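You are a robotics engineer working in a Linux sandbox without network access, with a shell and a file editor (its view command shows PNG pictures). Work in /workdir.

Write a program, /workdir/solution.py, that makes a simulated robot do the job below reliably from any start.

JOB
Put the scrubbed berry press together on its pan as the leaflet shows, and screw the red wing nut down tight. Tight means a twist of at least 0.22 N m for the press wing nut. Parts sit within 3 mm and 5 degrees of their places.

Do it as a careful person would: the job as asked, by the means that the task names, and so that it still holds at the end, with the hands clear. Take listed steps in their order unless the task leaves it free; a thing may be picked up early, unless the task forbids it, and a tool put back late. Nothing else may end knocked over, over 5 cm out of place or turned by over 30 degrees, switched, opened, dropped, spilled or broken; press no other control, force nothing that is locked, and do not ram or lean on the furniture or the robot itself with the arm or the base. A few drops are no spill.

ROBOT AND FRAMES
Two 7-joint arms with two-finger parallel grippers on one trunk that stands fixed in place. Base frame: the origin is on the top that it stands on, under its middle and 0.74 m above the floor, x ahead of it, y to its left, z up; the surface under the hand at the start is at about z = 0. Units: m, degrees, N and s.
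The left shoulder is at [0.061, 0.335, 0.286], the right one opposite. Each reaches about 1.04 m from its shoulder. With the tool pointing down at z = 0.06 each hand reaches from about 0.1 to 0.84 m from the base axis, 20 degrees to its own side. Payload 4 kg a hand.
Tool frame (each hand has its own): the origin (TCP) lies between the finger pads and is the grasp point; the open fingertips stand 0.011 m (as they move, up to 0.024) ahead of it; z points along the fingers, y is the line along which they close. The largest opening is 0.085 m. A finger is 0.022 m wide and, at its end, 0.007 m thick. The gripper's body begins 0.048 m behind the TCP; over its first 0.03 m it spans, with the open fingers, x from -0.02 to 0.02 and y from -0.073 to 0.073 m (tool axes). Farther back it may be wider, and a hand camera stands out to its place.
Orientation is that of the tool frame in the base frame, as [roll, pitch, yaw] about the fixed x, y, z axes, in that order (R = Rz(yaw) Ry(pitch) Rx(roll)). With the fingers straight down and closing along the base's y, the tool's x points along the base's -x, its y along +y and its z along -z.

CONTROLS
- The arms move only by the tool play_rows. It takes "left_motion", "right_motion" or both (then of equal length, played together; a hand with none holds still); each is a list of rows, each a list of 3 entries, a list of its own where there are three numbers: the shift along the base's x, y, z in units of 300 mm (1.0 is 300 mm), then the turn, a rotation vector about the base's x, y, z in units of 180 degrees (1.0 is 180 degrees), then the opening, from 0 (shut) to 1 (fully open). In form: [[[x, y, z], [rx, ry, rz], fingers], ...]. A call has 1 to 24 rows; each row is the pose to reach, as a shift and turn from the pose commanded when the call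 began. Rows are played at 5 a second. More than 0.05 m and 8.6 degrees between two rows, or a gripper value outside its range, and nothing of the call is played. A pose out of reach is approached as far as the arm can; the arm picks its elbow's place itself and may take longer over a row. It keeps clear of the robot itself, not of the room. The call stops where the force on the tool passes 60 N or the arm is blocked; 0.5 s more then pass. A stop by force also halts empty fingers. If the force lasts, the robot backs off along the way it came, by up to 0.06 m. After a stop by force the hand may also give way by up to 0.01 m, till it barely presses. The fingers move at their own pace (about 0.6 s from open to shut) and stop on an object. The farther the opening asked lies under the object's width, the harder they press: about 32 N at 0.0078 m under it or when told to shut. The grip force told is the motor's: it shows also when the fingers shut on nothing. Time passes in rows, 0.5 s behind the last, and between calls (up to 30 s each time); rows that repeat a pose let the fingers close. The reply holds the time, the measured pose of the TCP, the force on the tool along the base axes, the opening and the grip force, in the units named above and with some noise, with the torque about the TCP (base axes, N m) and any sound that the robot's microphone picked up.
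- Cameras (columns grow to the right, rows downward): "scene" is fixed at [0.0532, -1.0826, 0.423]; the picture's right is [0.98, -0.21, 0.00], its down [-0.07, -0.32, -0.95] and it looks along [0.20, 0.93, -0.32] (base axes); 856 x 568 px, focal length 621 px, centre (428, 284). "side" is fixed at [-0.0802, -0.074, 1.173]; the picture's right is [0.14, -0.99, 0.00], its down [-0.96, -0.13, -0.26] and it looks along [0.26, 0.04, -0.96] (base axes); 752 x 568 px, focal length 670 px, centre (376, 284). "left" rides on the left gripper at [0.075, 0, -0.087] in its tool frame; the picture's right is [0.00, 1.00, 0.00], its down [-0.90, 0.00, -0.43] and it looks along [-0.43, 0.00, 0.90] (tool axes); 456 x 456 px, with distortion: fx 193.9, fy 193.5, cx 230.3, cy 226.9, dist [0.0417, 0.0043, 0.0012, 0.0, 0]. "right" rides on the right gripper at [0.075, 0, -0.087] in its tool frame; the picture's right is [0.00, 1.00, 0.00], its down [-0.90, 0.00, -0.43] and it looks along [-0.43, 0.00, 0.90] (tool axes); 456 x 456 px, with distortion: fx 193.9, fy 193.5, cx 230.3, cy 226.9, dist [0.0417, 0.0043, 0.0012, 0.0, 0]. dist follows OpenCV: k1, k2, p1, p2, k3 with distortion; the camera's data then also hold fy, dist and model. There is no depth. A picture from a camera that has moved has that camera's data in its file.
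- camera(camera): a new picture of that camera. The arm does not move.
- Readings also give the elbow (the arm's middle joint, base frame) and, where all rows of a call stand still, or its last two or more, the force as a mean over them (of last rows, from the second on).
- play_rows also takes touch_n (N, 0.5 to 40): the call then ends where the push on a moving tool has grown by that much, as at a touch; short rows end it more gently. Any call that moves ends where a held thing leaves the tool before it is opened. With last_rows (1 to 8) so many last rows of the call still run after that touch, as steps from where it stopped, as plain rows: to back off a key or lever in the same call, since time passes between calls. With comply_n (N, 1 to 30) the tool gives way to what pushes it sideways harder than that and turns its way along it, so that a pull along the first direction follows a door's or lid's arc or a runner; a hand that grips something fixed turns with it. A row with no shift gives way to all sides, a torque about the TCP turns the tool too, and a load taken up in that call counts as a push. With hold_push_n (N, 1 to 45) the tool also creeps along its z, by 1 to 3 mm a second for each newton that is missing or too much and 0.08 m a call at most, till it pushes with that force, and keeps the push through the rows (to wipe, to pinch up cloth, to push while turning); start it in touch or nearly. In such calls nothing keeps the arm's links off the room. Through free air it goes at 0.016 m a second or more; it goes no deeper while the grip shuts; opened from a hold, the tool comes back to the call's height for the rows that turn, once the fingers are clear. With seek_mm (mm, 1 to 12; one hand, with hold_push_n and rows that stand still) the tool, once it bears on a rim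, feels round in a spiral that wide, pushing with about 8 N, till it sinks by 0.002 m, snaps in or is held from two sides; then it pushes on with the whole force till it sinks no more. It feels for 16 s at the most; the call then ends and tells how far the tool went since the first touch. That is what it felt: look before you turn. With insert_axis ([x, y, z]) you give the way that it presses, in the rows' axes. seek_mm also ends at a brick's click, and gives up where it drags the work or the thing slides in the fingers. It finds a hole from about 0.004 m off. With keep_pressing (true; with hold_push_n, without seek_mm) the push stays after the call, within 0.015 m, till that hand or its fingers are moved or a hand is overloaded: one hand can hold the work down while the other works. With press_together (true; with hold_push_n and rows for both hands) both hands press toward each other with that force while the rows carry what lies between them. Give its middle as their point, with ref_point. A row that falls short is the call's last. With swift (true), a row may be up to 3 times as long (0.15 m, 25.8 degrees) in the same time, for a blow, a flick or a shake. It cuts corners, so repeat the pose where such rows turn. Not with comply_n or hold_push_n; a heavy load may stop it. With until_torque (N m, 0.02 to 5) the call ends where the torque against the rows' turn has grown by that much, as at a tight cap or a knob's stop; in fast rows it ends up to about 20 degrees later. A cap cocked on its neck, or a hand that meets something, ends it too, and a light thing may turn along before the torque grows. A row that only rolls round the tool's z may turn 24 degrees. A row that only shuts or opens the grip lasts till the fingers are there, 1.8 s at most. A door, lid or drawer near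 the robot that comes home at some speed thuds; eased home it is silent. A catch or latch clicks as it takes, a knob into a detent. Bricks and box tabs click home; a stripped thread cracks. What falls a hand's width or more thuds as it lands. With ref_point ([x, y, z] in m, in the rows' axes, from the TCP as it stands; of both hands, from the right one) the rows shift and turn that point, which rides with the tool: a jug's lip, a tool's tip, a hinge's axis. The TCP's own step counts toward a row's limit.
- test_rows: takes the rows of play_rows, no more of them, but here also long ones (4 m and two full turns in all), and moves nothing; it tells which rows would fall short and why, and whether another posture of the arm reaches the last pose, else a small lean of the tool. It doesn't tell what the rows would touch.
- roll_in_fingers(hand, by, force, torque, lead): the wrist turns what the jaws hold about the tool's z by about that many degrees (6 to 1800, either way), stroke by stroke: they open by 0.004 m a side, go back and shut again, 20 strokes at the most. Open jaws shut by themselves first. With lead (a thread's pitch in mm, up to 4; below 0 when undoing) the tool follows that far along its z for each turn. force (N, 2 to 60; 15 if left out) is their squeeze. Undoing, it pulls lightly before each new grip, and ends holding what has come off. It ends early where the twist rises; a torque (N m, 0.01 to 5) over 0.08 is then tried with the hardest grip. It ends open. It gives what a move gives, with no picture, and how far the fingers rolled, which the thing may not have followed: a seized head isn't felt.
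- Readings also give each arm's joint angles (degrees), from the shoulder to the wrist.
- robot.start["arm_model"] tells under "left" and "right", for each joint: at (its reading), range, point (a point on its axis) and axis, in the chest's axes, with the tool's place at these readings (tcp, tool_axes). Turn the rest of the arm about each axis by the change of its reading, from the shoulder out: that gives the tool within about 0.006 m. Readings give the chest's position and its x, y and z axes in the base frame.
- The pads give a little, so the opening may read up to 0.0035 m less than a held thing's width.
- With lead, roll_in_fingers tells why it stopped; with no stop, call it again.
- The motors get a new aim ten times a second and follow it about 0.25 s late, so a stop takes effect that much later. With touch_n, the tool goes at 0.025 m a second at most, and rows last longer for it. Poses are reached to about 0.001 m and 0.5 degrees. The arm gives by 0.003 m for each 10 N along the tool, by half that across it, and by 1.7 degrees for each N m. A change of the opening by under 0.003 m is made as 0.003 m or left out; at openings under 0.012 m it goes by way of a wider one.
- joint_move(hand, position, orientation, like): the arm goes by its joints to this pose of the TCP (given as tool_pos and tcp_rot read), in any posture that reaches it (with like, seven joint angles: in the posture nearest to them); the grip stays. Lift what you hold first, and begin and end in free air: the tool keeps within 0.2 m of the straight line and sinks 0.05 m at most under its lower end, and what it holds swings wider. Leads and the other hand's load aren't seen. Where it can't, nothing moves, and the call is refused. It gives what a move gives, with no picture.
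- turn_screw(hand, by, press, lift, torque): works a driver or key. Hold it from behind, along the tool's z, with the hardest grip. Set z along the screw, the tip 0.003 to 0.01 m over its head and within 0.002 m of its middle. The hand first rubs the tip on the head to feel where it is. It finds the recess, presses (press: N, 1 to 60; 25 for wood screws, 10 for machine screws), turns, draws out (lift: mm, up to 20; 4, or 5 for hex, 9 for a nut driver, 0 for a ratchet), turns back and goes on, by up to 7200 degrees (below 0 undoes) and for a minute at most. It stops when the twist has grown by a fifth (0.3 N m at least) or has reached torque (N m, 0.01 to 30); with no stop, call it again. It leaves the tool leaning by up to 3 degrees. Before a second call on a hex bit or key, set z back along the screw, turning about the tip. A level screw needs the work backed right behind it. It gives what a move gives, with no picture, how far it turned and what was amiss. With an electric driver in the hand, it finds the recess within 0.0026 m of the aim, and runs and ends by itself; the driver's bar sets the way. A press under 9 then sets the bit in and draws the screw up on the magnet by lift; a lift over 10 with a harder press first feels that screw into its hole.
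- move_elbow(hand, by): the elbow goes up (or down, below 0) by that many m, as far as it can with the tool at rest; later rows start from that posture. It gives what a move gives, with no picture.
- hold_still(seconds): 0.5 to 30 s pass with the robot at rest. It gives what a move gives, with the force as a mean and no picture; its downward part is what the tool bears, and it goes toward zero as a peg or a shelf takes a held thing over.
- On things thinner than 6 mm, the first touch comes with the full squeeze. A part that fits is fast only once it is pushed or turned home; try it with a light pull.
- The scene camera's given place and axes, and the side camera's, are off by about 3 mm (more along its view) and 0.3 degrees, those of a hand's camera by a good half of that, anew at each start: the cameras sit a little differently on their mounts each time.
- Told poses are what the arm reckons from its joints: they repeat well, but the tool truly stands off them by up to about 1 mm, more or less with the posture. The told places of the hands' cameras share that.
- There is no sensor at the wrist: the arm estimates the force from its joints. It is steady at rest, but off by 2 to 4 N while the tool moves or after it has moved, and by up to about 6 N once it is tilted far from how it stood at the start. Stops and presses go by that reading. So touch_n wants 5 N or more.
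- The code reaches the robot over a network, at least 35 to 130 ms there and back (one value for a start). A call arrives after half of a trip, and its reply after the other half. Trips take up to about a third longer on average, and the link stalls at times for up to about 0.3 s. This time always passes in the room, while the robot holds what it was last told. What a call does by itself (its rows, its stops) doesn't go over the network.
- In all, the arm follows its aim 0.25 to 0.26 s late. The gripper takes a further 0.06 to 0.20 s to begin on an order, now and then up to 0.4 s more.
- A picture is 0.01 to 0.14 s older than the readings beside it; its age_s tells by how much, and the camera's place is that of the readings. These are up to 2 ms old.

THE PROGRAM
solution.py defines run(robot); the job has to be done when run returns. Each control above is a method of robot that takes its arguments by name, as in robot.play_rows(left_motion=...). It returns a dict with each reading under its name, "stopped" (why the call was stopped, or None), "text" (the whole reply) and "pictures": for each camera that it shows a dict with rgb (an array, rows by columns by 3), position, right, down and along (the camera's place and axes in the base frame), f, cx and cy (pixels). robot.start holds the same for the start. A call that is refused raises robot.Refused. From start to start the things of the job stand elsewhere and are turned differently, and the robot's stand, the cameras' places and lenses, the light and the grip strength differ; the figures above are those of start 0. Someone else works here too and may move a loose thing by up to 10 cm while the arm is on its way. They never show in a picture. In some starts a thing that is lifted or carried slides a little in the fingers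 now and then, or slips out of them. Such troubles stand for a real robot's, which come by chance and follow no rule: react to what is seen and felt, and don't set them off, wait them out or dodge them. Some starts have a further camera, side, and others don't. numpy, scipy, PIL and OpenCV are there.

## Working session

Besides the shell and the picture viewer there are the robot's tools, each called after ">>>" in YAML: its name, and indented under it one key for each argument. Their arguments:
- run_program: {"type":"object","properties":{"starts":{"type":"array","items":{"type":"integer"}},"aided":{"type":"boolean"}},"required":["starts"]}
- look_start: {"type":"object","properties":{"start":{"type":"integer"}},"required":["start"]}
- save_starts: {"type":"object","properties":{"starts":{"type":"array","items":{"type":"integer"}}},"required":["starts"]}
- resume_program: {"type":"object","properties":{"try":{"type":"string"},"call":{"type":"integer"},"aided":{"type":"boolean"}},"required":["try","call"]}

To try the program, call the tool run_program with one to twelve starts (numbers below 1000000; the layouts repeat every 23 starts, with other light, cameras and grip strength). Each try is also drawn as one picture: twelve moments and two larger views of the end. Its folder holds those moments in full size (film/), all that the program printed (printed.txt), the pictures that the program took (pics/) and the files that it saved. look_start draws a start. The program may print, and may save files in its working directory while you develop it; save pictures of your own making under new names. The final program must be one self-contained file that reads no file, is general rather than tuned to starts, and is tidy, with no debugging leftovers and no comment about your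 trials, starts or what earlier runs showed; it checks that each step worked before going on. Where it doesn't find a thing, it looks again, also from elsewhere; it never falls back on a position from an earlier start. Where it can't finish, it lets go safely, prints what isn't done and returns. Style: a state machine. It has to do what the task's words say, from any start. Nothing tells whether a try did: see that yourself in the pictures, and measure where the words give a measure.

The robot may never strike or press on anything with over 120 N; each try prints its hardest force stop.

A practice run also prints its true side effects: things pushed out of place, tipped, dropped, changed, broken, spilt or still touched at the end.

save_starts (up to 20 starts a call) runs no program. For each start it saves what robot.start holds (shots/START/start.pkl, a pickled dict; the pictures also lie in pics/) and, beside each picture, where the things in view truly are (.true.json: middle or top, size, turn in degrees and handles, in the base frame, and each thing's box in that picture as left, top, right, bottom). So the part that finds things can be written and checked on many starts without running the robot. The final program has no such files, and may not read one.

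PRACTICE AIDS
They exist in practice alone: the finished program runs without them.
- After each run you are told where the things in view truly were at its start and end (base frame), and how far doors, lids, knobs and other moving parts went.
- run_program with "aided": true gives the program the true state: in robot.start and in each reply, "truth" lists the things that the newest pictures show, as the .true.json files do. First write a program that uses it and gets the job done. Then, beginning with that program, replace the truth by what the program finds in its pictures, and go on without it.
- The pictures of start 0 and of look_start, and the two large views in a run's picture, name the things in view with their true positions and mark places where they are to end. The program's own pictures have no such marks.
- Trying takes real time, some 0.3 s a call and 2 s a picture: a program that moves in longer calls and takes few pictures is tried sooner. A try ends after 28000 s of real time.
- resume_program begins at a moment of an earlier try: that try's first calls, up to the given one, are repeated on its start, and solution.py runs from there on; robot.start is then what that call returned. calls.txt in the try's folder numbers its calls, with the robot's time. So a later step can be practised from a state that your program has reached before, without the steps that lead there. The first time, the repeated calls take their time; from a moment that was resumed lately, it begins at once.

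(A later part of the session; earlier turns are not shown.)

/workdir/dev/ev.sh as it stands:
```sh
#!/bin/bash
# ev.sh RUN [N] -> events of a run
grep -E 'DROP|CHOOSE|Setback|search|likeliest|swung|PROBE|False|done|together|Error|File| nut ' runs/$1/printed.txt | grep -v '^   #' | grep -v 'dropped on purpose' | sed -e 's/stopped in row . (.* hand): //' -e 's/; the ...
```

>>> run_program:
  starts: [3,4,9,10,11,15,16,17,18,19]
  aided: true

```text
start 3: the program ran to its end; ended at 1274 s after 669 calls; force stops 0; side effects: none; picture: runs/018_start3/film.png
truly, at the start (base frame, m): outlet strainer middle [0.439, -0.308, 0.018], turned 55.0 degrees; drain plate middle [0.152, -0.012, 0.01], turned 16.0 degrees; wooden press plate middle [0.274, -0.279, 0.015], turned 176.0 degrees; spacer block middle [0.447, -0.162, 0.011], turned -21.0 degrees; spacer block middle [0.104, -0.127, 0.011], turned 95.0 degrees; spacer block middle [0.345, -0.518, 0.011], turned -53.0 degrees; thrust collar middle [0.194, -0.165, 0.005], turned 70.0 degrees; oak stave middle [0.327, 0.184, 0.054], turned -76.0 degrees; oak stave middle [0.372, 0.195, 0.054], turned -76.0 degrees; oak stave middle [0.417, 0.205, 0.054], turned -76.0 degrees; oak stave middle [0.461, 0.216, 0.054], turned -76.0 degrees; oak stave middle [0.343, 0.12, 0.054], turned -76.0 degrees; oak stave middle [0.387, 0.13, 0.054], turned -76.0 degrees; oak stave middle [0.432, 0.141, 0.054], turned -76.0 degrees; oak stave middle [0.477, 0.152, 0.054], turned -76.0 degrees; basket hoop middle [0.31, 0.385, 0.022], turned -127.0 degrees
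truly, at the end (base frame, m): outlet strainer middle [0.224, -0.075, 0.061], turned -50.0 degrees; drain plate middle [0.315, -0.075, 0.065], turned 17.0 degrees; wooden press plate middle [0.315, -0.075, 0.074], turned -168.0 degrees; spacer block middle [0.315, -0.075, 0.1], turned 9.0 degrees; spacer block middle [0.316, -0.075, 0.144], turned 6.0 degrees; spacer block middle [0.315, -0.075, 0.122], turned 21.0 degrees; thrust collar middle [0.315, -0.075, 0.16], turned 86.0 degrees; oak stave middle [0.371, -0.075, 0.103], turned -90.0 degrees; oak stave middle [0.276, -0.115, 0.103], turned -45.0 degrees; oak stave middle [0.315, -0.131, 0.103], turned 0.0 degrees; oak stave middle [0.275, -0.036, 0.103], turned -135.0 degrees; oak stave middle [0.259, -0.075, 0.103], turned -90.0 degrees; oak stave middle [0.355, -0.115, 0.103], turned -135.0 degrees; oak stave middle [0.354, -0.035, 0.103], turned -45.0 degrees; oak stave middle [0.315, -0.019, 0.103], turned 0.0 degrees; basket hoop middle [0.315, -0.076, 0.155], turned 90.0 degrees

start 4: the program ran to its end; ended at 1200 s after 622 calls; force stops 0; side effects: none; picture: runs/018_start4/film.png
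truly, at the start (base frame, m): outlet strainer middle [0.279, -0.146, 0.018], turned 86.0 degrees; drain plate middle [0.117, -0.125, 0.01], turned 106.0 degrees; wooden press plate middle [0.377, -0.184, 0.015], turned -141.0 degrees; spacer block middle [0.473, 0.007, 0.011], turned 174.0 degrees; spacer block middle [0.095, 0.064, 0.011], turned 90.0 degrees; spacer block middle [0.652, -0.042, 0.011], turned -65.0 degrees; thrust collar middle [0.276, -0.002, 0.005], turned 159.0 degrees; oak stave middle [0.351, 0.402, 0.054], turned -122.0 degrees; oak stave middle [0.39, 0.377, 0.054], turned -122.0 degrees; oak stave middle [0.429, 0.353, 0.054], turned -122.0 degrees; oak stave middle [0.468, 0.328, 0.054], turned -122.0 degrees; oak stave middle [0.316, 0.346, 0.054], turned -122.0 degrees; oak stave middle [0.355, 0.322, 0.054], turned -122.0 degrees; oak stave middle [0.394, 0.297, 0.054], turned -122.0 degrees; oak stave middle [0.433, 0.273, 0.054], turned -122.0 degrees; basket hoop middle [0.202, 0.58, 0.022], turned -35.0 degrees
truly, at the end (base frame, m): outlet strainer middle [0.225, 0.175, 0.061], turned -139.0 degrees; drain plate middle [0.315, 0.175, 0.065], turned 46.0 degrees; wooden press plate middle [0.315, 0.175, 0.074], turned -126.0 degrees; spacer block middle [0.314, 0.176, 0.1], turned -171.0 degrees; spacer block middle [0.315, 0.176, 0.144], turned 61.0 degrees; spacer block middle [0.315, 0.176, 0.122], turned -5.0 degrees; thrust collar middle [0.316, 0.175, 0.16], turned 174.0 degrees; oak stave middle [0.275, 0.214, 0.103], turned -135.0 degrees; oak stave middle [0.316, 0.231, 0.103], turned 180.0 degrees; oak stave middle [0.354, 0.215, 0.103], turned 135.0 degrees; oak stave middle [0.371, 0.175, 0.103], turned -90.0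 degrees; oak stave middle [0.315, 0.119, 0.103], turned -180.0 degrees; oak stave middle [0.259, 0.175, 0.103], turned -90.0 degrees; oak stave middle [0.354, 0.135, 0.103], turned -135.0 degrees; oak stave middle [0.275, 0.135, 0.103], turned -45.0 degrees; basket hoop middle [0.315, 0.175, 0.155], turned 90.0 degrees

start 9: the program ran to its end; ended at 1240 s after 653 calls; force stops 0; side effects: none; picture: runs/018_start9/film.png
truly, at the start (base frame, m): outlet strainer middle [0.295, -0.41, 0.018], turned 120.0 degrees; drain plate middle [0.278, -0.276, 0.01], turned -35.0 degrees; wooden press plate middle [0.589, -0.309, 0.015], turned 123.0 degrees; spacer block middle [0.471, -0.489, 0.011], turned -54.0 degrees; spacer block middle [0.139, -0.196, 0.011], turned -97.0 degrees; spacer block middle [0.304, -0.603, 0.011], turned 104.0 degrees; thrust collar middle [0.433, -0.209, 0.005], turned 96.0 degrees; oak stave middle [0.166, 0.128, 0.054], turned -73.0 degrees; oak stave middle [0.21, 0.141, 0.054], turned -73.0 degrees; oak stave middle [0.254, 0.155, 0.054], turned -73.0 degrees; oak stave middle [0.298, 0.168, 0.054], turned -73.0 degrees; oak stave middle [0.185, 0.065, 0.054], turned -73.0 degrees; oak stave middle [0.229, 0.078, 0.054], turned -73.0 degrees; oak stave middle [0.273, 0.091, 0.054], turned -73.0 degrees; oak stave middle [0.317, 0.105, 0.054], turned -73.0 degrees; basket hoop middle [0.363, 0.316, 0.022], turned 29.0 degrees
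truly, at the end (base frame, m): outlet strainer middle [0.225, -0.076, 0.061], turned -135.0 degrees; drain plate middle [0.315, -0.075, 0.065], turned 11.0 degrees; wooden press plate middle [0.315, -0.076, 0.074], turned 153.0 degrees; spacer block middle [0.315, -0.074, 0.122], turned 5.0 degrees; spacer block middle [0.315, -0.076, 0.1], turned -58.0 degrees; spacer block middle [0.315, -0.076, 0.144], turned -165.0 degrees; thrust collar middle [0.314, -0.075, 0.16], turned 126.0 degrees; oak stave middle [0.371, -0.075, 0.103], turned -90.0 degrees; oak stave middle [0.315, -0.019, 0.103], turned -180.0 degrees; oak stave middle [0.354, -0.035, 0.103], turned -45.0 degrees; oak stave middle [0.275, -0.035, 0.103], turned 45.0 degrees; oak stave middle [0.355, -0.115, 0.103], turned -135.0 degrees; oak stave middle [0.276, -0.115, 0.103], turned -45.0 degrees; oak stave middle [0.259, -0.076, 0.103], turned -90.0 degrees; oak stave middle [0.315, -0.131, 0.103], turned 0.0 degrees; basket hoop middle [0.315, -0.075, 0.155], turned -90.0 degrees

start 10: the program ran to its end; ended at 1342 s after 697 calls; force stops 0; side effects: none; picture: runs/018_start10/film.png
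truly, at the start (base frame, m): outlet strainer middle [0.147, 0.054, 0.018], turned 105.0 degrees; drain plate middle [0.172, -0.156, 0.01], turned 8.0 degrees; wooden press plate middle [0.241, -0.555, 0.015], turned 115.0 degrees; spacer block middle [0.547, -0.33, 0.011], turned 154.0 degrees; spacer block middle [0.297, -0.365, 0.011], turned -140.0 degrees; spacer block middle [0.188, -0.379, 0.011], turned -70.0 degrees; thrust collar middle [0.43, -0.474, 0.005], turned 125.0 degrees; oak stave middle [0.174, 0.215, 0.054], turned -91.0 degrees; oak stave middle [0.22, 0.214, 0.054], turned -91.0 degrees; oak stave middle [0.266, 0.213, 0.054], turned -91.0 degrees; oak stave middle [0.312, 0.212, 0.054], turned -91.0 degrees; oak stave middle [0.173, 0.149, 0.054], turned -91.0 degrees; oak stave middle [0.219, 0.148, 0.054], turned -91.0 degrees; oak stave middle [0.265, 0.147, 0.054], turned -91.0 degrees; oak stave middle [0.311, 0.146, 0.054], turned -91.0 degrees; basket hoop middle [0.403, 0.333, 0.022], turned 87.0 degrees
truly, at the end (base frame, m): outlet strainer middle [0.225, -0.075, 0.061], turned -76.0 degrees; drain plate middle [0.314, -0.075, 0.065], turned 22.0 degrees; wooden press plate middle [0.314, -0.075, 0.074], turned -155.0 degrees; spacer block middle [0.314, -0.075, 0.1], turned -145.0 degrees; spacer block middle [0.314, -0.075, 0.122], turned -109.0 degrees; spacer block middle [0.314, -0.075, 0.144], turned -55.0 degrees; thrust collar middle [0.315, -0.074, 0.16], turned -160.0 degrees; oak stave middle [0.276, -0.035, 0.103], turned -135.0 degrees; oak stave middle [0.355, -0.114, 0.103], turned -135.0 degrees; oak stave middle [0.354, -0.035, 0.103], turned -45.0 degrees; oak stave middle [0.315, -0.019, 0.103], turned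 180.0 degrees; oak stave middle [0.259, -0.075, 0.103], turned -90.0 degrees; oak stave middle [0.314, -0.131, 0.103], turned 180.0 degrees; oak stave middle [0.275, -0.114, 0.103], turned -45.0 degrees; oak stave middle [0.371, -0.075, 0.103], turned -90.0 degrees; basket hoop middle [0.316, -0.076, 0.155], turned -90.0 degrees

start 11: the program ran to its end; ended at 1408 s after 698 calls; force stops 0; side effects: none; picture: runs/018_start11/film.png
truly, at the start (base frame, m): outlet strainer middle [0.449, -0.141, 0.018], turned -162.0 degrees; drain plate middle [0.18, -0.311, 0.01], turned 178.0 degrees; wooden press plate middle [0.409, -0.538, 0.015], turned -115.0 degrees; spacer block middle [0.105, -0.068, 0.011], turned -144.0 degrees; spacer block middle [0.215, -0.505, 0.011], turned 44.0 degrees; spacer block middle [0.316, -0.398, 0.011], turned -44.0 degrees; thrust collar middle [0.321, -0.249, 0.005], turned 5.0 degrees; oak stave middle [0.139, 0.095, 0.054], turned -75.0 degrees; oak stave middle [0.183, 0.107, 0.054], turned -75.0 degrees; oak stave middle [0.228, 0.119, 0.054], turned -75.0 degrees; oak stave middle [0.272, 0.131, 0.054], turned -75.0 degrees; oak stave middle [0.156, 0.031, 0.054], turned -75.0 degrees; oak stave middle [0.201, 0.044, 0.054], turned -75.0 degrees; oak stave middle [0.245, 0.056, 0.054], turned -75.0 degrees; oak stave middle [0.29, 0.068, 0.054], turned -75.0 degrees; basket hoop middle [0.358, 0.266, 0.022], turned 96.0 degrees
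truly, at the end (base frame, m): outlet strainer middle [0.174, -0.125, 0.061], turned -42.0 degrees; drain plate middle [0.264, -0.125, 0.065], turned -173.0 degrees; wooden press plate middle [0.264, -0.126, 0.074], turned -10.0 degrees; spacer block middle [0.265, -0.125, 0.144], turned -114.0 degrees; spacer block middle [0.265, -0.125, 0.1], turned 134.0 degrees; spacer block middle [0.265, -0.126, 0.122], turned 15.0 degrees; thrust collar middle [0.264, -0.125, 0.16], turned 31.0 degrees; oak stave middle [0.265, -0.181, 0.103], turned 180.0 degrees; oak stave middle [0.225, -0.085, 0.103], turned -135.0 degrees; oak stave middle [0.265, -0.069, 0.103], turned 180.0 degrees; oak stave middle [0.226, -0.164, 0.103], turned 135.0 degrees; oak stave middle [0.304, -0.086, 0.103], turned -45.0 degrees; oak stave middle [0.321, -0.125, 0.103], turned 90.0 degrees; oak stave middle [0.305, -0.165, 0.103], turned 45.0 degrees; oak stave middle [0.209, -0.125, 0.103], turned -90.0 degrees; basket hoop middle [0.264, -0.127, 0.155], turned 90.0 degrees

start 15: the program ran to its end; ended at 1469 s after 798 calls; force stops 0; side effects: none; picture: runs/018_start15/film.png
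truly, at the start (base frame, m): outlet strainer middle [0.172, 0.132, 0.018], turned 106.0 degrees; drain plate middle [0.15, -0.033, 0.01], turned 68.0 degrees; wooden press plate middle [0.195, -0.405, 0.015], turned 110.0 degrees; spacer block middle [0.146, -0.216, 0.011], turned -114.0 degrees; spacer block middle [0.369, -0.501, 0.011], turned -122.0 degrees; spacer block middle [0.468, -0.287, 0.011], turned 143.0 degrees; thrust collar middle [0.363, -0.23, 0.005], turned -7.0 degrees; oak stave middle [0.248, 0.247, 0.054], turned -91.0 degrees; oak stave middle [0.294, 0.246, 0.054], turned -91.0 degrees; oak stave middle [0.34, 0.245, 0.054], turned -91.0 degrees; oak stave middle [0.386, 0.243, 0.054], turned -91.0 degrees; oak stave middle [0.246, 0.181, 0.054], turned -91.0 degrees; oak stave middle [0.292, 0.18, 0.054], turned -91.0 degrees; oak stave middle [0.338, 0.179, 0.054], turned -91.0 degrees; oak stave middle [0.384, 0.177, 0.054], turned -91.0 degrees; basket hoop middle [0.266, 0.441, 0.022], turned 92.0 degrees
truly, at the end (base frame, m): outlet strainer middle [0.225, -0.024, 0.061], turned -29.0 degrees; drain plate middle [0.314, -0.025, 0.065], turned -14.0 degrees; wooden press plate middle [0.314, -0.025, 0.074], turned 139.0 degrees; spacer block middle [0.315, -0.024, 0.144], turned -174.0 degrees; spacer block middle [0.315, -0.025, 0.122], turned -47.0 degrees; spacer block middle [0.314, -0.025, 0.1], turned -170.0 degrees; thrust collar middle [0.315, -0.026, 0.16], turned -51.0 degrees; oak stave middle [0.315, -0.081, 0.103], turned -180.0 degrees; oak stave middle [0.371, -0.025, 0.103], turned -90.0 degrees; oak stave middle [0.315, 0.031, 0.103], turned 0.0 degrees; oak stave middle [0.355, 0.014, 0.103], turned -45.0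 degrees; oak stave middle [0.276, 0.014, 0.103], turned -135.0 degrees; oak stave middle [0.259, -0.025, 0.103], turned -90.0 degrees; oak stave middle [0.275, -0.064, 0.103], turned -45.0 degrees; oak stave middle [0.355, -0.065, 0.103], turned -135.0 degrees; basket hoop middle [0.317, -0.025, 0.155], turned -90.0 degrees

start 16: the program ran to its end; ended at 1255 s after 633 calls; force stops 0; side effects: none; picture: runs/018_start16/film.png
truly, at the start (base frame, m): outlet strainer middle [0.199, -0.389, 0.018], turned -59.0 degrees; drain plate middle [0.29, -0.287, 0.01], turned -130.0 degrees; wooden press plate middle [0.323, -0.484, 0.015], turned -106.0 degrees; spacer block middle [0.167, -0.035, 0.011], turned 117.0 degrees; spacer block middle [0.494, -0.276, 0.011], turned 50.0 degrees; spacer block middle [0.113, -0.124, 0.011], turned 123.0 degrees; thrust collar middle [0.459, -0.188, 0.005], turned -48.0 degrees; oak stave middle [0.184, 0.231, 0.054], turned -90.0 degrees; oak stave middle [0.23, 0.231, 0.054], turned -90.0 degrees; oak stave middle [0.276, 0.231, 0.054], turned -90.0 degrees; oak stave middle [0.322, 0.231, 0.054], turned -90.0 degrees; oak stave middle [0.183, 0.165, 0.054], turned -90.0 degrees; oak stave middle [0.229, 0.165, 0.054], turned -90.0 degrees; oak stave middle [0.275, 0.165, 0.054], turned -90.0 degrees; oak stave middle [0.321, 0.165, 0.054], turned -90.0 degrees; basket hoop middle [0.251, 0.387, 0.022], turned -177.0 degrees
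truly, at the end (base frame, m): outlet strainer middle [0.225, -0.025, 0.061], turned 61.0 degrees; drain plate middle [0.314, -0.025, 0.065], turned -147.0 degrees; wooden press plate middle [0.314, -0.026, 0.074], turned 180.0 degrees; spacer block middle [0.315, -0.025, 0.144], turned 148.0 degrees; spacer block middle [0.314, -0.025, 0.122], turned 5.0 degrees; spacer block middle [0.314, -0.025, 0.1], turned 167.0 degrees; thrust collar middle [0.315, -0.025, 0.16], turned -2.0 degrees; oak stave middle [0.275, 0.014, 0.103], turned -135.0 degrees; oak stave middle [0.355, 0.015, 0.103], turned -45.0 degrees; oak stave middle [0.315, 0.03, 0.103], turned -180.0 degrees; oak stave middle [0.315, -0.081, 0.103], turned -180.0 degrees; oak stave middle [0.371, -0.025, 0.103], turned -90.0 degrees; oak stave middle [0.355, -0.064, 0.103], turned 45.0 degrees; oak stave middle [0.275, -0.065, 0.103], turned 135.0 degrees; oak stave middle [0.259, -0.026, 0.103], turned -90.0 degrees; basket hoop middle [0.315, -0.025, 0.155], turned -90.0 degrees

start 17: the program ran to its end; ended at 1403 s after 745 calls; force stops 0; side effects: none; picture: runs/018_start17/film.png
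truly, at the start (base frame, m): outlet strainer middle [0.144, 0.12, 0.018], turned 149.0 degrees; drain plate middle [0.127, -0.001, 0.01], turned 16.0 degrees; wooden press plate middle [0.136, -0.209, 0.015], turned 61.0 degrees; spacer block middle [0.277, -0.006, 0.011], turned -7.0 degrees; spacer block middle [0.419, -0.002, 0.011], turned -92.0 degrees; spacer block middle [0.281, -0.112, 0.011], turned 170.0 degrees; thrust collar middle [0.398, -0.181, 0.005], turned -76.0 degrees; oak stave middle [0.298, 0.409, 0.054], turned -82.0 degrees; oak stave middle [0.344, 0.415, 0.054], turned -82.0 degrees; oak stave middle [0.389, 0.422, 0.054], turned -82.0 degrees; oak stave middle [0.435, 0.428, 0.054], turned -82.0 degrees; oak stave middle [0.307, 0.344, 0.054], turned -82.0 degrees; oak stave middle [0.353, 0.35, 0.054], turned -82.0 degrees; oak stave middle [0.398, 0.356, 0.054], turned -82.0 degrees; oak stave middle [0.444, 0.362, 0.054], turned -82.0 degrees; basket hoop middle [0.327, 0.584, 0.022], turned -179.0 degrees
truly, at the end (base frame, m): outlet strainer middle [0.225, 0.175, 0.061], turned -1.0 degrees; drain plate middle [0.316, 0.175, 0.065], turned -10.0 degrees; wooden press plate middle [0.316, 0.174, 0.074], turned 6.0 degrees; spacer block middle [0.315, 0.175, 0.122], turned -7.0 degrees; spacer block middle [0.315, 0.176, 0.1], turned -92.0 degrees; spacer block middle [0.315, 0.175, 0.144], turned 140.0 degrees; thrust collar middle [0.314, 0.175, 0.16], turned -121.0 degrees; oak stave middle [0.276, 0.215, 0.103], turned -135.0 degrees; oak stave middle [0.316, 0.231, 0.103], turned 180.0 degrees; oak stave middle [0.355, 0.214, 0.103], turned 135.0 degrees; oak stave middle [0.315, 0.119, 0.103], turned -180.0 degrees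; oak stave middle [0.259, 0.175, 0.103], turned -90.0 degrees; oak stave middle [0.276, 0.135, 0.103], turned -45.0 degrees; oak stave middle [0.371, 0.175, 0.103], turned -90.0 degrees; oak stave middle [0.355, 0.135, 0.103], turned -135.0 degrees; basket hoop middle [0.316, 0.175, 0.155], turned 90.0 degrees

start 18: the program ran to its end; ended at 1273 s after 696 calls; force stops 0; side effects: none; picture: runs/018_start18/film.png
truly, at the start (base frame, m): outlet strainer middle [0.315, -0.276, 0.018], turned 106.0 degrees; drain plate middle [0.125, 0.042, 0.01], turned -4.0 degrees; wooden press plate middle [0.409, -0.441, 0.015], turned 78.0 degrees; spacer block middle [0.386, -0.213, 0.011], turned 56.0 degrees; spacer block middle [0.22, -0.216, 0.011], turned -31.0 degrees; spacer block middle [0.54, -0.314, 0.011], turned 43.0 degrees; thrust collar middle [0.516, -0.432, 0.005], turned -20.0 degrees; oak stave middle [0.286, 0.24, 0.054], turned -89.0 degrees; oak stave middle [0.332, 0.241, 0.054], turned -89.0 degrees; oak stave middle [0.378, 0.242, 0.054], turned -89.0 degrees; oak stave middle [0.424, 0.243, 0.054], turned -89.0 degrees; oak stave middle [0.288, 0.174, 0.054], turned -89.0 degrees; oak stave middle [0.334, 0.175, 0.054], turned -89.0 degrees; oak stave middle [0.38, 0.176, 0.054], turned -89.0 degrees; oak stave middle [0.426, 0.177, 0.054], turned -89.0 degrees; basket hoop middle [0.474, 0.396, 0.022], turned -30.0 degrees
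truly, at the end (base frame, m): outlet strainer middle [0.225, -0.025, 0.061], turned -58.0 degrees; drain plate middle [0.315, -0.025, 0.065], turned -18.0 degrees; wooden press plate middle [0.315, -0.025, 0.074], turned 153.0 degrees; spacer block middle [0.315, -0.025, 0.1], turned 86.0 degrees; spacer block middle [0.315, -0.025, 0.144], turned -61.0 degrees; spacer block middle [0.315, -0.025, 0.122], turned 87.0 degrees; thrust collar middle [0.314, -0.025, 0.16], turned 71.0 degrees; oak stave middle [0.315, -0.081, 0.103], turned -180.0 degrees; oak stave middle [0.275, 0.014, 0.103], turned -135.0 degrees; oak stave middle [0.315, 0.031, 0.103], turned 0.0 degrees; oak stave middle [0.355, 0.014, 0.103], turned -45.0 degrees; oak stave middle [0.259, -0.025, 0.103], turned -90.0 degrees; oak stave middle [0.275, -0.065, 0.103], turned -45.0 degrees; oak stave middle [0.354, -0.065, 0.103], turned -135.0 degrees; oak stave middle [0.371, -0.025, 0.103], turned -90.0 degrees; basket hoop middle [0.316, -0.026, 0.155], turned -90.0 degrees

start 19: the program ran to its end; ended at 684 s after 363 calls; force stops 0; side effects: none; picture: runs/018_start19/film.png
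truly, at the start (base frame, m): outlet strainer middle [0.198, 0.075, 0.018], turned -39.0 degrees; drain plate middle [0.089, -0.121, 0.01], turned 27.0 degrees; wooden press plate middle [0.227, -0.278, 0.015], turned -161.0 degrees; spacer block middle [0.626, -0.143, 0.011], turned 163.0 degrees; spacer block middle [0.493, 0.006, 0.011], turned 169.0 degrees; spacer block middle [0.128, 0.168, 0.011], turned 176.0 degrees; thrust collar middle [0.41, -0.187, 0.005], turned -94.0 degrees; oak stave middle [0.189, 0.444, 0.054], turned -91.0 degrees; oak stave middle [0.235, 0.443, 0.054], turned -91.0 degrees; oak stave middle [0.281, 0.442, 0.054], turned -91.0 degrees; oak stave middle [0.327, 0.441, 0.054], turned -91.0 degrees; oak stave middle [0.188, 0.378, 0.054], turned -91.0 degrees; oak stave middle [0.234, 0.377, 0.054], turned -91.0 degrees; oak stave middle [0.28, 0.376, 0.054], turned -91.0 degrees; oak stave middle [0.326, 0.375, 0.054], turned -91.0 degrees; basket hoop middle [0.274, 0.598, 0.022], turned -79.0 degrees
truly, at the end (base frame, m): outlet strainer middle [0.25, 0.01, 0.018], turned -36.0 degrees; drain plate middle [0.089, -0.121, 0.01], turned 27.0 degrees; wooden press plate middle [0.227, -0.278, 0.015], turned -161.0 degrees; spacer block middle [0.626, -0.143, 0.011], turned 163.0 degrees; spacer block middle [0.493, 0.006, 0.011], turned 169.0 degrees; spacer block middle [0.128, 0.168, 0.011], turned 176.0 degrees; thrust collar middle [0.41, -0.187, 0.005], turned -94.0 degrees; oak stave middle [0.189, 0.444, 0.054], turned -91.0 degrees; oak stave middle [0.235, 0.443, 0.054], turned -91.0 degrees; oak stave middle [0.281, 0.442, 0.054], turned -91.0 degrees; oak stave middle [0.327, 0.441, 0.054], turned -91.0 degrees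; oak stave middle [0.188, 0.378, 0.054], turned -91.0 degrees; oak stave middle [0.234, 0.377, 0.054], turned -91.0 degrees; oak stave middle [0.28, 0.376, 0.054], turned -91.0 degrees; oak stave middle [0.326, 0.375, 0.054], turned -91.0 degrees; basket hoop middle [0.274, 0.598, 0.022], turned -79.0 degrees
```

```bash
cd /workdir; for r in 3 4 9 10 11 15 16 17 18; do echo == $r; dev/ev.sh 018_start$r 200 | grep -v "CHOOSE.* [0-9]* \(left\|right\)\| nut [0-9] torque 0.0"; done; echo == 19; dev/ev.sh 018_start19 40
```

```text
== 3
@38 found wing nut [[0.549, -0.391]]
@66 CHOOSE drain plate ASIDE right grip 3 course 0.0 tilt 0 to tilt 0 cost 1.2 [152.8, -11.9]
@121 sight press plate False [-0.1, 189.0] [0.0, 0.0]
Setback in approach: the press plate is not where it was
@131 likeliest [(0.87, 858, 0), (-0.09, 801, 0)]
@131 search press plate [228.0, -308.0, 15.0] tilt 0 err [1.0, 0.0, 0.0] tilt 0
@510 sight wing nut True [0.64, 171.0] [-0.3, 0.0]
@512 sight wing nut True [0.68, 170.0] [0.4, 0.1]
@514 sight wing nut True [0.67, 172.0] [0.1, 0.1]
@611 nut 10 torque 0.0 z 0.7 lag 0 [0.71, 170.0] q7 -132
@620 nut 11 torque 0.2 z -0.4 lag 0 [0.7, 170.0] q7 -93
@630 nut 11 torque 0.0 z 2.2 lag 39 [0.61, 157.0] q7 12
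@638 nut 12 torque 0.0 z -1.3 lag 0 [0.69, 170.0] q7 -129
@647 nut 13 torque 0.0 z -2.1 lag 0 [0.71, 160.0] q7 -129
@655 nut 14 torque 0.2 z -0.6 lag 0 [0.66, 170.0] q7 -33
@665 nut 14 torque 0.45 z 1.1 lag 44 [0.61, 152.0] q7 97
The press is put together and its wing nut is tight.
== 4
@37 found wing nut [[0.53, -0.221]]
@473 sight wing nut True [0.67, 171.0] [0.0, -0.4]
@475 sight wing nut True [0.69, 169.0] [0.5, 0.0]
@477 sight wing nut True [0.67, 172.0] [0.3, -0.1]
@581 nut 10 torque 0.0 z 1.0 lag 1 [0.71, 169.0] q7 -121
@590 nut 11 torque 0.0 z 0.8 lag -1 [0.74, 170.0] q7 -121
@599 nut 12 torque 0.0 z -1.0 lag 0 [0.73, 170.0] q7 -121
@608 nut 13 torque 0.2 z -0.5 lag 1 [0.69, 168.0] q7 -71
@618 nut 13 torque 0.45 z 0.4 lag 44 [0.65, 151.0] q7 54
The press is put together and its wing nut is tight.
== 9
@36 found wing nut [[0.39, -0.329]]
@484 sight wing nut True [0.65, 171.0] [-0.2, -0.5]
@486 sight wing nut True [0.67, 169.0] [-0.1, 0.1]
@488 sight wing nut True [0.68, 172.0] [-0.1, 0.3]
@584 nut 10 torque 0.2 z 3.3 lag 0 [0.68, 170.0] q7 -120
@594 nut 10 torque 0.0 z 3.2 lag 40 [0.68, 155.0] q7 -14
@602 nut 11 torque 0.0 z 2.3 lag 0 [0.68, 170.0] q7 -133
@611 nut 12 torque 0.0 z 0.8 lag 0 [0.68, 170.0] q7 -132
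@620 nut 13 torque 0.0 z -0.3 lag 0 [0.71, 170.0] q7 -131
@629 nut 14 torque 0.0 z -1.1 lag 0 [0.69, 170.0] q7 -132
@638 nut 15 torque 0.2 z -2.4 lag 0 [0.74, 160.0] q7 -96
@649 nut 15 torque 0.45 z -0.8 lag 42 [0.66, 154.0] q7 9
The press is put together and its wing nut is tight.
== 10
@37 found wing nut [[0.47, -0.138]]
@478 CHOOSE wing nut ASIDE right grip 2 course 0.0 tilt 0 to tilt 0 cost 1.1 [470.2, -138.4]
@482 sight wing nut True [0.7, 172.0] [0.3, 0.9]
@484 sight wing nut True [0.68, 175.0] [0.1, 0.1]
@486 sight wing nut True [0.64, 172.0] [-0.3, -0.2]
@501 release wing nut off [-0.4, -0.2, -0.2]
@505 sight wing nut True [0.66, 174.0] [-0.3, 0.3]
@509 sight wing nut True [0.67, 170.0] [0.1, -0.6]
@511 sight wing nut True [0.69, 170.0] [0.2, 0.1]
@513 sight wing nut True [0.69, 172.0] [0.1, 0.2]
@608 nut 10 torque 0.0 z 3.6 lag -1 [0.67, 169.0] q7 -134
@616 nut 11 torque 0.0 z 4.2 lag 1 [0.71, 170.0] q7 20
@624 nut 12 torque 0.0 z 2.0 lag 0 [0.69, 169.0] q7 -133
@633 nut 13 torque 0.0 z 1.4 lag -1 [0.66, 169.0] q7 -132
@642 nut 14 torque 0.0 z 0.4 lag 0 [0.7, 170.0] q7 -132
@650 nut 15 torque 0.2 z 2.0 lag -1 [0.71, 169.0] q7 30
@659 nut 15 torque 0.0 z 1.8 lag 43 [0.63, 154.0] q7 -37
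@667 nut 16 torque 0.0 z -0.5 lag -1 [0.68, 169.0] q7 -134
@676 nut 17 torque 0.0 z -0.9 lag 0 [0.66, 169.0] q7 -131
@684 nut 18 torque 0.2 z 0.6 lag 1 [0.68, 170.0] q7 8
@693 nut 18 torque 0.45 z -0.4 lag 45 [0.66, 152.0] q7 -34
The press is put together and its wing nut is tight.
== 11
@42 found wing nut [[0.494, -0.35]]
@140 sight spacer False [-0.03, 95.0] [0.0, 0.0]
Setback in approach: the spacer is not where it was
@150 likeliest [(0.84, 463, 0), (0.04, 474, 0)]
@150 search spacer [318.8, -449.7, 11.0] tilt 0 err [-0.2, 0.3, 0.0] tilt 0
@503 sight wing nut True [0.66, 171.0] [-0.7, 1.2]
@505 sight wing nut True [0.7, 170.0] [-0.1, 0.3]
@507 sight wing nut True [0.69, 172.0] [-0.1, 0.2]
@608 nut 10 torque 0.0 z 2.0 lag 0 [0.69, 170.0] q7 -141
@616 nut 11 torque 0.2 z 3.0 lag 0 [0.71, 170.0] q7 21
@625 nut 11 torque 0.0 z 2.9 lag 40 [0.66, 155.0] q7 -49
@633 nut 12 torque 0.0 z 0.5 lag 0 [0.7, 170.0] q7 -140
@642 nut 13 torque 0.0 z -0.0 lag 0 [0.68, 170.0] q7 -139
@651 nut 14 torque 0.2 z -0.2 lag 0 [0.71, 170.0] q7 -61
@661 nut 14 torque 0.0 z 0.4 lag 43 [0.6, 150.0] q7 48
@668 nut 15 torque 0.2 z 0.1 lag -2 [0.69, 169.0] q7 31
@677 nut 15 torque 0.0 z 0.2 lag 41 [0.64, 154.0] q7 -41
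@685 nut 16 torque 0.2 z -1.9 lag 0 [0.72, 160.0] q7 -116
@695 nut 16 torque 0.45 z -0.3 lag 45 [0.63, 152.0] q7 19
The press is put together and its wing nut is tight.
== 15
@40 found wing nut [[0.518, -0.184]]
@67 CHOOSE drain plate ASIDE right grip 4 course 0.0 tilt 0 to tilt 0 cost 1.1 [150.4, -34.5]
Setback in grasp: the held thing left the tool
@116 likeliest [(0.69, 533, 0), (0.68, 536, 0)]
@116 search drain plate [586.4, -430.4, 10.0] tilt 0 err [-1.6, -0.4, 0.0] tilt 0
Setback in grasp: the held thing left the tool
@279 likeliest [(0.53, 509, 0), (0.53, 502, 0), (0.37, 463, 2), (0.31, 459, 7), (0.28, 420, 100)]
@279 search stave [245.4, 180.1, 53.5] tilt 0 err [-0.6, -0.9, -0.5] tilt 0
Setback in grasp: the held thing left the tool
@550 likeliest [(0.92, 335, 0)]
@550 search collar [362.3, -230.1, 4.6] tilt 0 err [-0.7, -1.1, -0.4] tilt 0
@585 sight wing nut True [0.64, 171.0] [-0.4, 0.1]
@587 sight wing nut True [0.67, 168.0] [0.1, 0.0]
@589 sight wing nut True [0.68, 172.0] [0.2, -0.1]
@684 nut 10 torque 0.0 z 4.1 lag 0 [0.63, 170.0] q7 -126
@692 nut 11 torque 0.0 z 5.2 lag 1 [0.66, 170.0] q7 30
@699 nut 12 torque 0.0 z 5.4 lag -1 [0.68, 169.0] q7 13
@706 nut 13 torque 0.0 z 5.4 lag 1 [0.68, 170.0] q7 -10
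@714 nut 14 torque 0.0 z 3.1 lag 0 [0.65, 170.0] q7 -131
@723 nut 15 torque 0.0 z 1.8 lag 1 [0.65, 170.0] q7 -127
@731 nut 16 torque 0.2 z 3.4 lag -2 [0.66, 169.0] q7 39
@740 nut 16 torque 0.0 z 4.2 lag 41 [0.63, 153.0] q7 -29
@748 nut 17 torque 0.2 z 2.1 lag 1 [0.63, 170.0] q7 -89
@758 nut 17 torque 0.0 z 3.6 lag 39 [0.62, 155.0] q7 16
@767 nut 18 torque 0.0 z -0.2 lag 1 [0.63, 170.0] q7 -126
@776 nut 19 torque 0.0 z -0.6 lag 0 [0.65, 170.0] q7 -126
@785 nut 20 torque 0.2 z -0.2 lag 2 [0.64, 169.0] q7 -55
@795 nut 20 torque 0.45 z 0.6 lag 45 [0.63, 151.0] q7 74
The press is put together and its wing nut is tight.
== 16
@37 found wing nut [[0.456, -0.479]]
@474 sight wing nut True [0.64, 171.0] [-0.1, -0.5]
@476 sight wing nut True [0.7, 167.0] [0.0, 0.1]
@478 sight wing nut True [0.67, 173.0] [0.0, -0.0]
@574 nut 10 torque 0.0 z 1.7 lag 0 [0.69, 169.0] q7 -123
@583 nut 11 torque 0.0 z 0.7 lag 1 [0.7, 169.0] q7 -123
@592 nut 12 torque 0.2 z 1.2 lag 1 [0.63, 167.0] q7 -82
@602 nut 12 torque 0.0 z 2.0 lag 44 [0.58, 152.0] q7 21
@611 nut 13 torque 0.0 z -0.7 lag 0 [0.7, 168.0] q7 -123
@620 nut 14 torque 0.2 z -1.8 lag 2 [0.64, 158.0] q7 -112
@630 nut 14 torque 0.45 z 1.0 lag 44 [0.58, 150.0] q7 8
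The press is put together and its wing nut is tight.
== 17
@40 found wing nut [[0.553, -0.077]]
@493 sight wing nut True [0.68, 171.0] [0.9, -0.7]
@495 sight wing nut True [0.72, 170.0] [0.1, 0.0]
@497 sight wing nut True [0.69, 172.0] [0.1, -0.1]
@587 nut 10 torque 0.0 z 5.1 lag -1 [0.7, 170.0] q7 33
@594 nut 11 torque 0.0 z 5.6 lag 0 [0.7, 170.0] q7 24
@602 nut 12 torque 0.0 z 3.9 lag 1 [0.71, 170.0] q7 -123
@611 nut 13 torque 0.0 z 3.2 lag 0 [0.71, 170.0] q7 -121
@619 nut 14 torque 0.2 z 3.2 lag -1 [0.72, 170.0] q7 35
@628 nut 14 torque 0.0 z 4.1 lag 40 [0.7, 155.0] q7 -29
@636 nut 15 torque 0.2 z 2.6 lag 1 [0.71, 169.0] q7 -96
@646 nut 15 torque 0.0 z 3.9 lag 43 [0.67, 153.0] q7 4
@653 nut 16 torque 0.2 z 2.7 lag 0 [0.67, 170.0] q7 21
@662 nut 16 torque 0.0 z 3.3 lag 40 [0.66, 155.0] q7 -42
@670 nut 17 torque 0.0 z 1.0 lag 2 [0.72, 169.0] q7 -126
@679 nut 18 torque 0.0 z 0.6 lag 0 [0.72, 170.0] q7 -122
@688 nut 19 torque 0.2 z 0.7 lag 0 [0.66, 170.0] q7 -53
@698 nut 19 torque 0.0 z 0.1 lag 47 [0.64, 149.0] q7 46
@707 nut 20 torque 0.0 z -1.5 lag 0 [0.73, 160.0] q7 -116
@716 nut 21 torque 0.2 z -1.1 lag 1 [0.69, 170.0] q7 -56
@725 nut 21 torque 0.0 z 0.3 lag 43 [0.67, 152.0] q7 68
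@732 nut 22 torque 0.2 z -1.9 lag 0 [0.71, 160.0] q7 106
@741 nut 22 torque 0.45 z -1.4 lag 43 [0.65, 140.0] q7 68
The press is put together and its wing nut is tight.
== 18
@38 found wing nut [[0.224, -0.394]]
@63 CHOOSE drain plate ASIDE right grip 4 course 0.006 tilt 0 to tilt 0 cost 1.3 [124.4, 42.8]
@68 sight drain plate False [-0.05, 152.0] [0.0, 0.0]
Setback in approach: the drain plate is not where it was
@78 likeliest [(0.75, 540, 0), (0.04, 531, 0)]
@78 search drain plate [146.3, -37.2, 10.0] tilt 0 err [0.3, -1.2, 0.0] tilt 0
@78 CHOOSE drain plate ASIDE right grip 3 course 0.0 tilt 0 to tilt 0 cost 1.3 [146.3, -37.2]
@522 CHOOSE wing nut ASIDE right grip 3 course 0.0 tilt 0 to tilt 0 cost 0.9 [224.4, -394.5]
@527 sight wing nut True [0.78, 152.0] [-0.5, 1.0]
@529 sight wing nut True [0.8, 155.0] [0.0, -0.1]
@531 sight wing nut True [0.82, 148.0] [-0.1, -0.1]
@545 release wing nut off [0.2, -0.4, -5.7]
@549 sight wing nut True [0.73, 152.0] [0.5, -0.5]
@553 sight wing nut True [0.66, 169.0] [-0.5, 0.6]
@555 sight wing nut True [0.72, 169.0] [0.2, -0.3]
@557 sight wing nut True [0.68, 172.0] [-0.2, -0.4]
@655 nut 10 torque 0.0 z 0.7 lag 0 [0.71, 169.0] q7 -127
@664 nut 11 torque 0.0 z -0.1 lag 0 [0.7, 170.0] q7 -126
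@673 nut 12 torque 0.0 z -1.3 lag 1 [0.7, 169.0] q7 -126
@682 nut 13 torque 0.2 z -1.6 lag 0 [0.73, 160.0] q7 -97
@693 nut 13 torque 0.45 z -0.6 lag 42 [0.6, 152.0] q7 6
The press is put together and its wing nut is tight.
== 19
@37 found wing nut [[0.369, 0.012]]
@37 CHOOSE strainer 0 right grip 0 course 0.0 tilt 0 to tilt 0 cost 0.7 [196.7, 75.7]
@42 sight strainer False [-0.0, 63.0] [0.0, 0.0]
Setback in approach: the strainer is not where it was
@54 likeliest [(0.49, 142, 0), (0.01, 148, 0)]
Setback in search: the strainer was not found
@83 likeliest [(0.54, 148, 0), (0.01, 152, 0)]
Setback in search: the strainer was not found
@114 likeliest [(0.03, 86, 0)]
Setback in search: the strainer was not found
@123 likeliest [(0.51, 141, 0), (0.0, 152, 0)]
Setback in search: the strainer was not found
@151 likeliest [(0.0, 0, 0)]
Setback in search: the strainer was not found
@186 likeliest [(0.0, 0, 0)]
Setback in search: the strainer was not found
@198 likeliest [(0.5, 147, 0), (0.01, 150, 0)]
Setback in search: the strainer was not found
@228 likeliest [(0.53, 148, 0), (0.01, 149, 0)]
Setback in search: the strainer was not found
@256 likeliest [(0.01, 64, 0)]
Setback in search: the strainer was not found
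@266 likeliest [(0.42, 149, 0), (0.01, 148, 0)]
Setback in search: the strainer was not found
@297 likeliest [(0.01, 15, 0)]
Setback in search: the strainer was not found
@329 likeliest [(0.0, 0, 0)]
Setback in search: the strainer was not found
@341 likeliest [(0.49, 138, 0), (0.01, 148, 0)]
Setback in search: the strainer was not found
Not done. Not in place: 1 x strainer, 1 x drain plate, 1 x press plate, 3 x spacer, 8 x stave, 1 x hoop, 1 x collar, 1 x wing nut.
```

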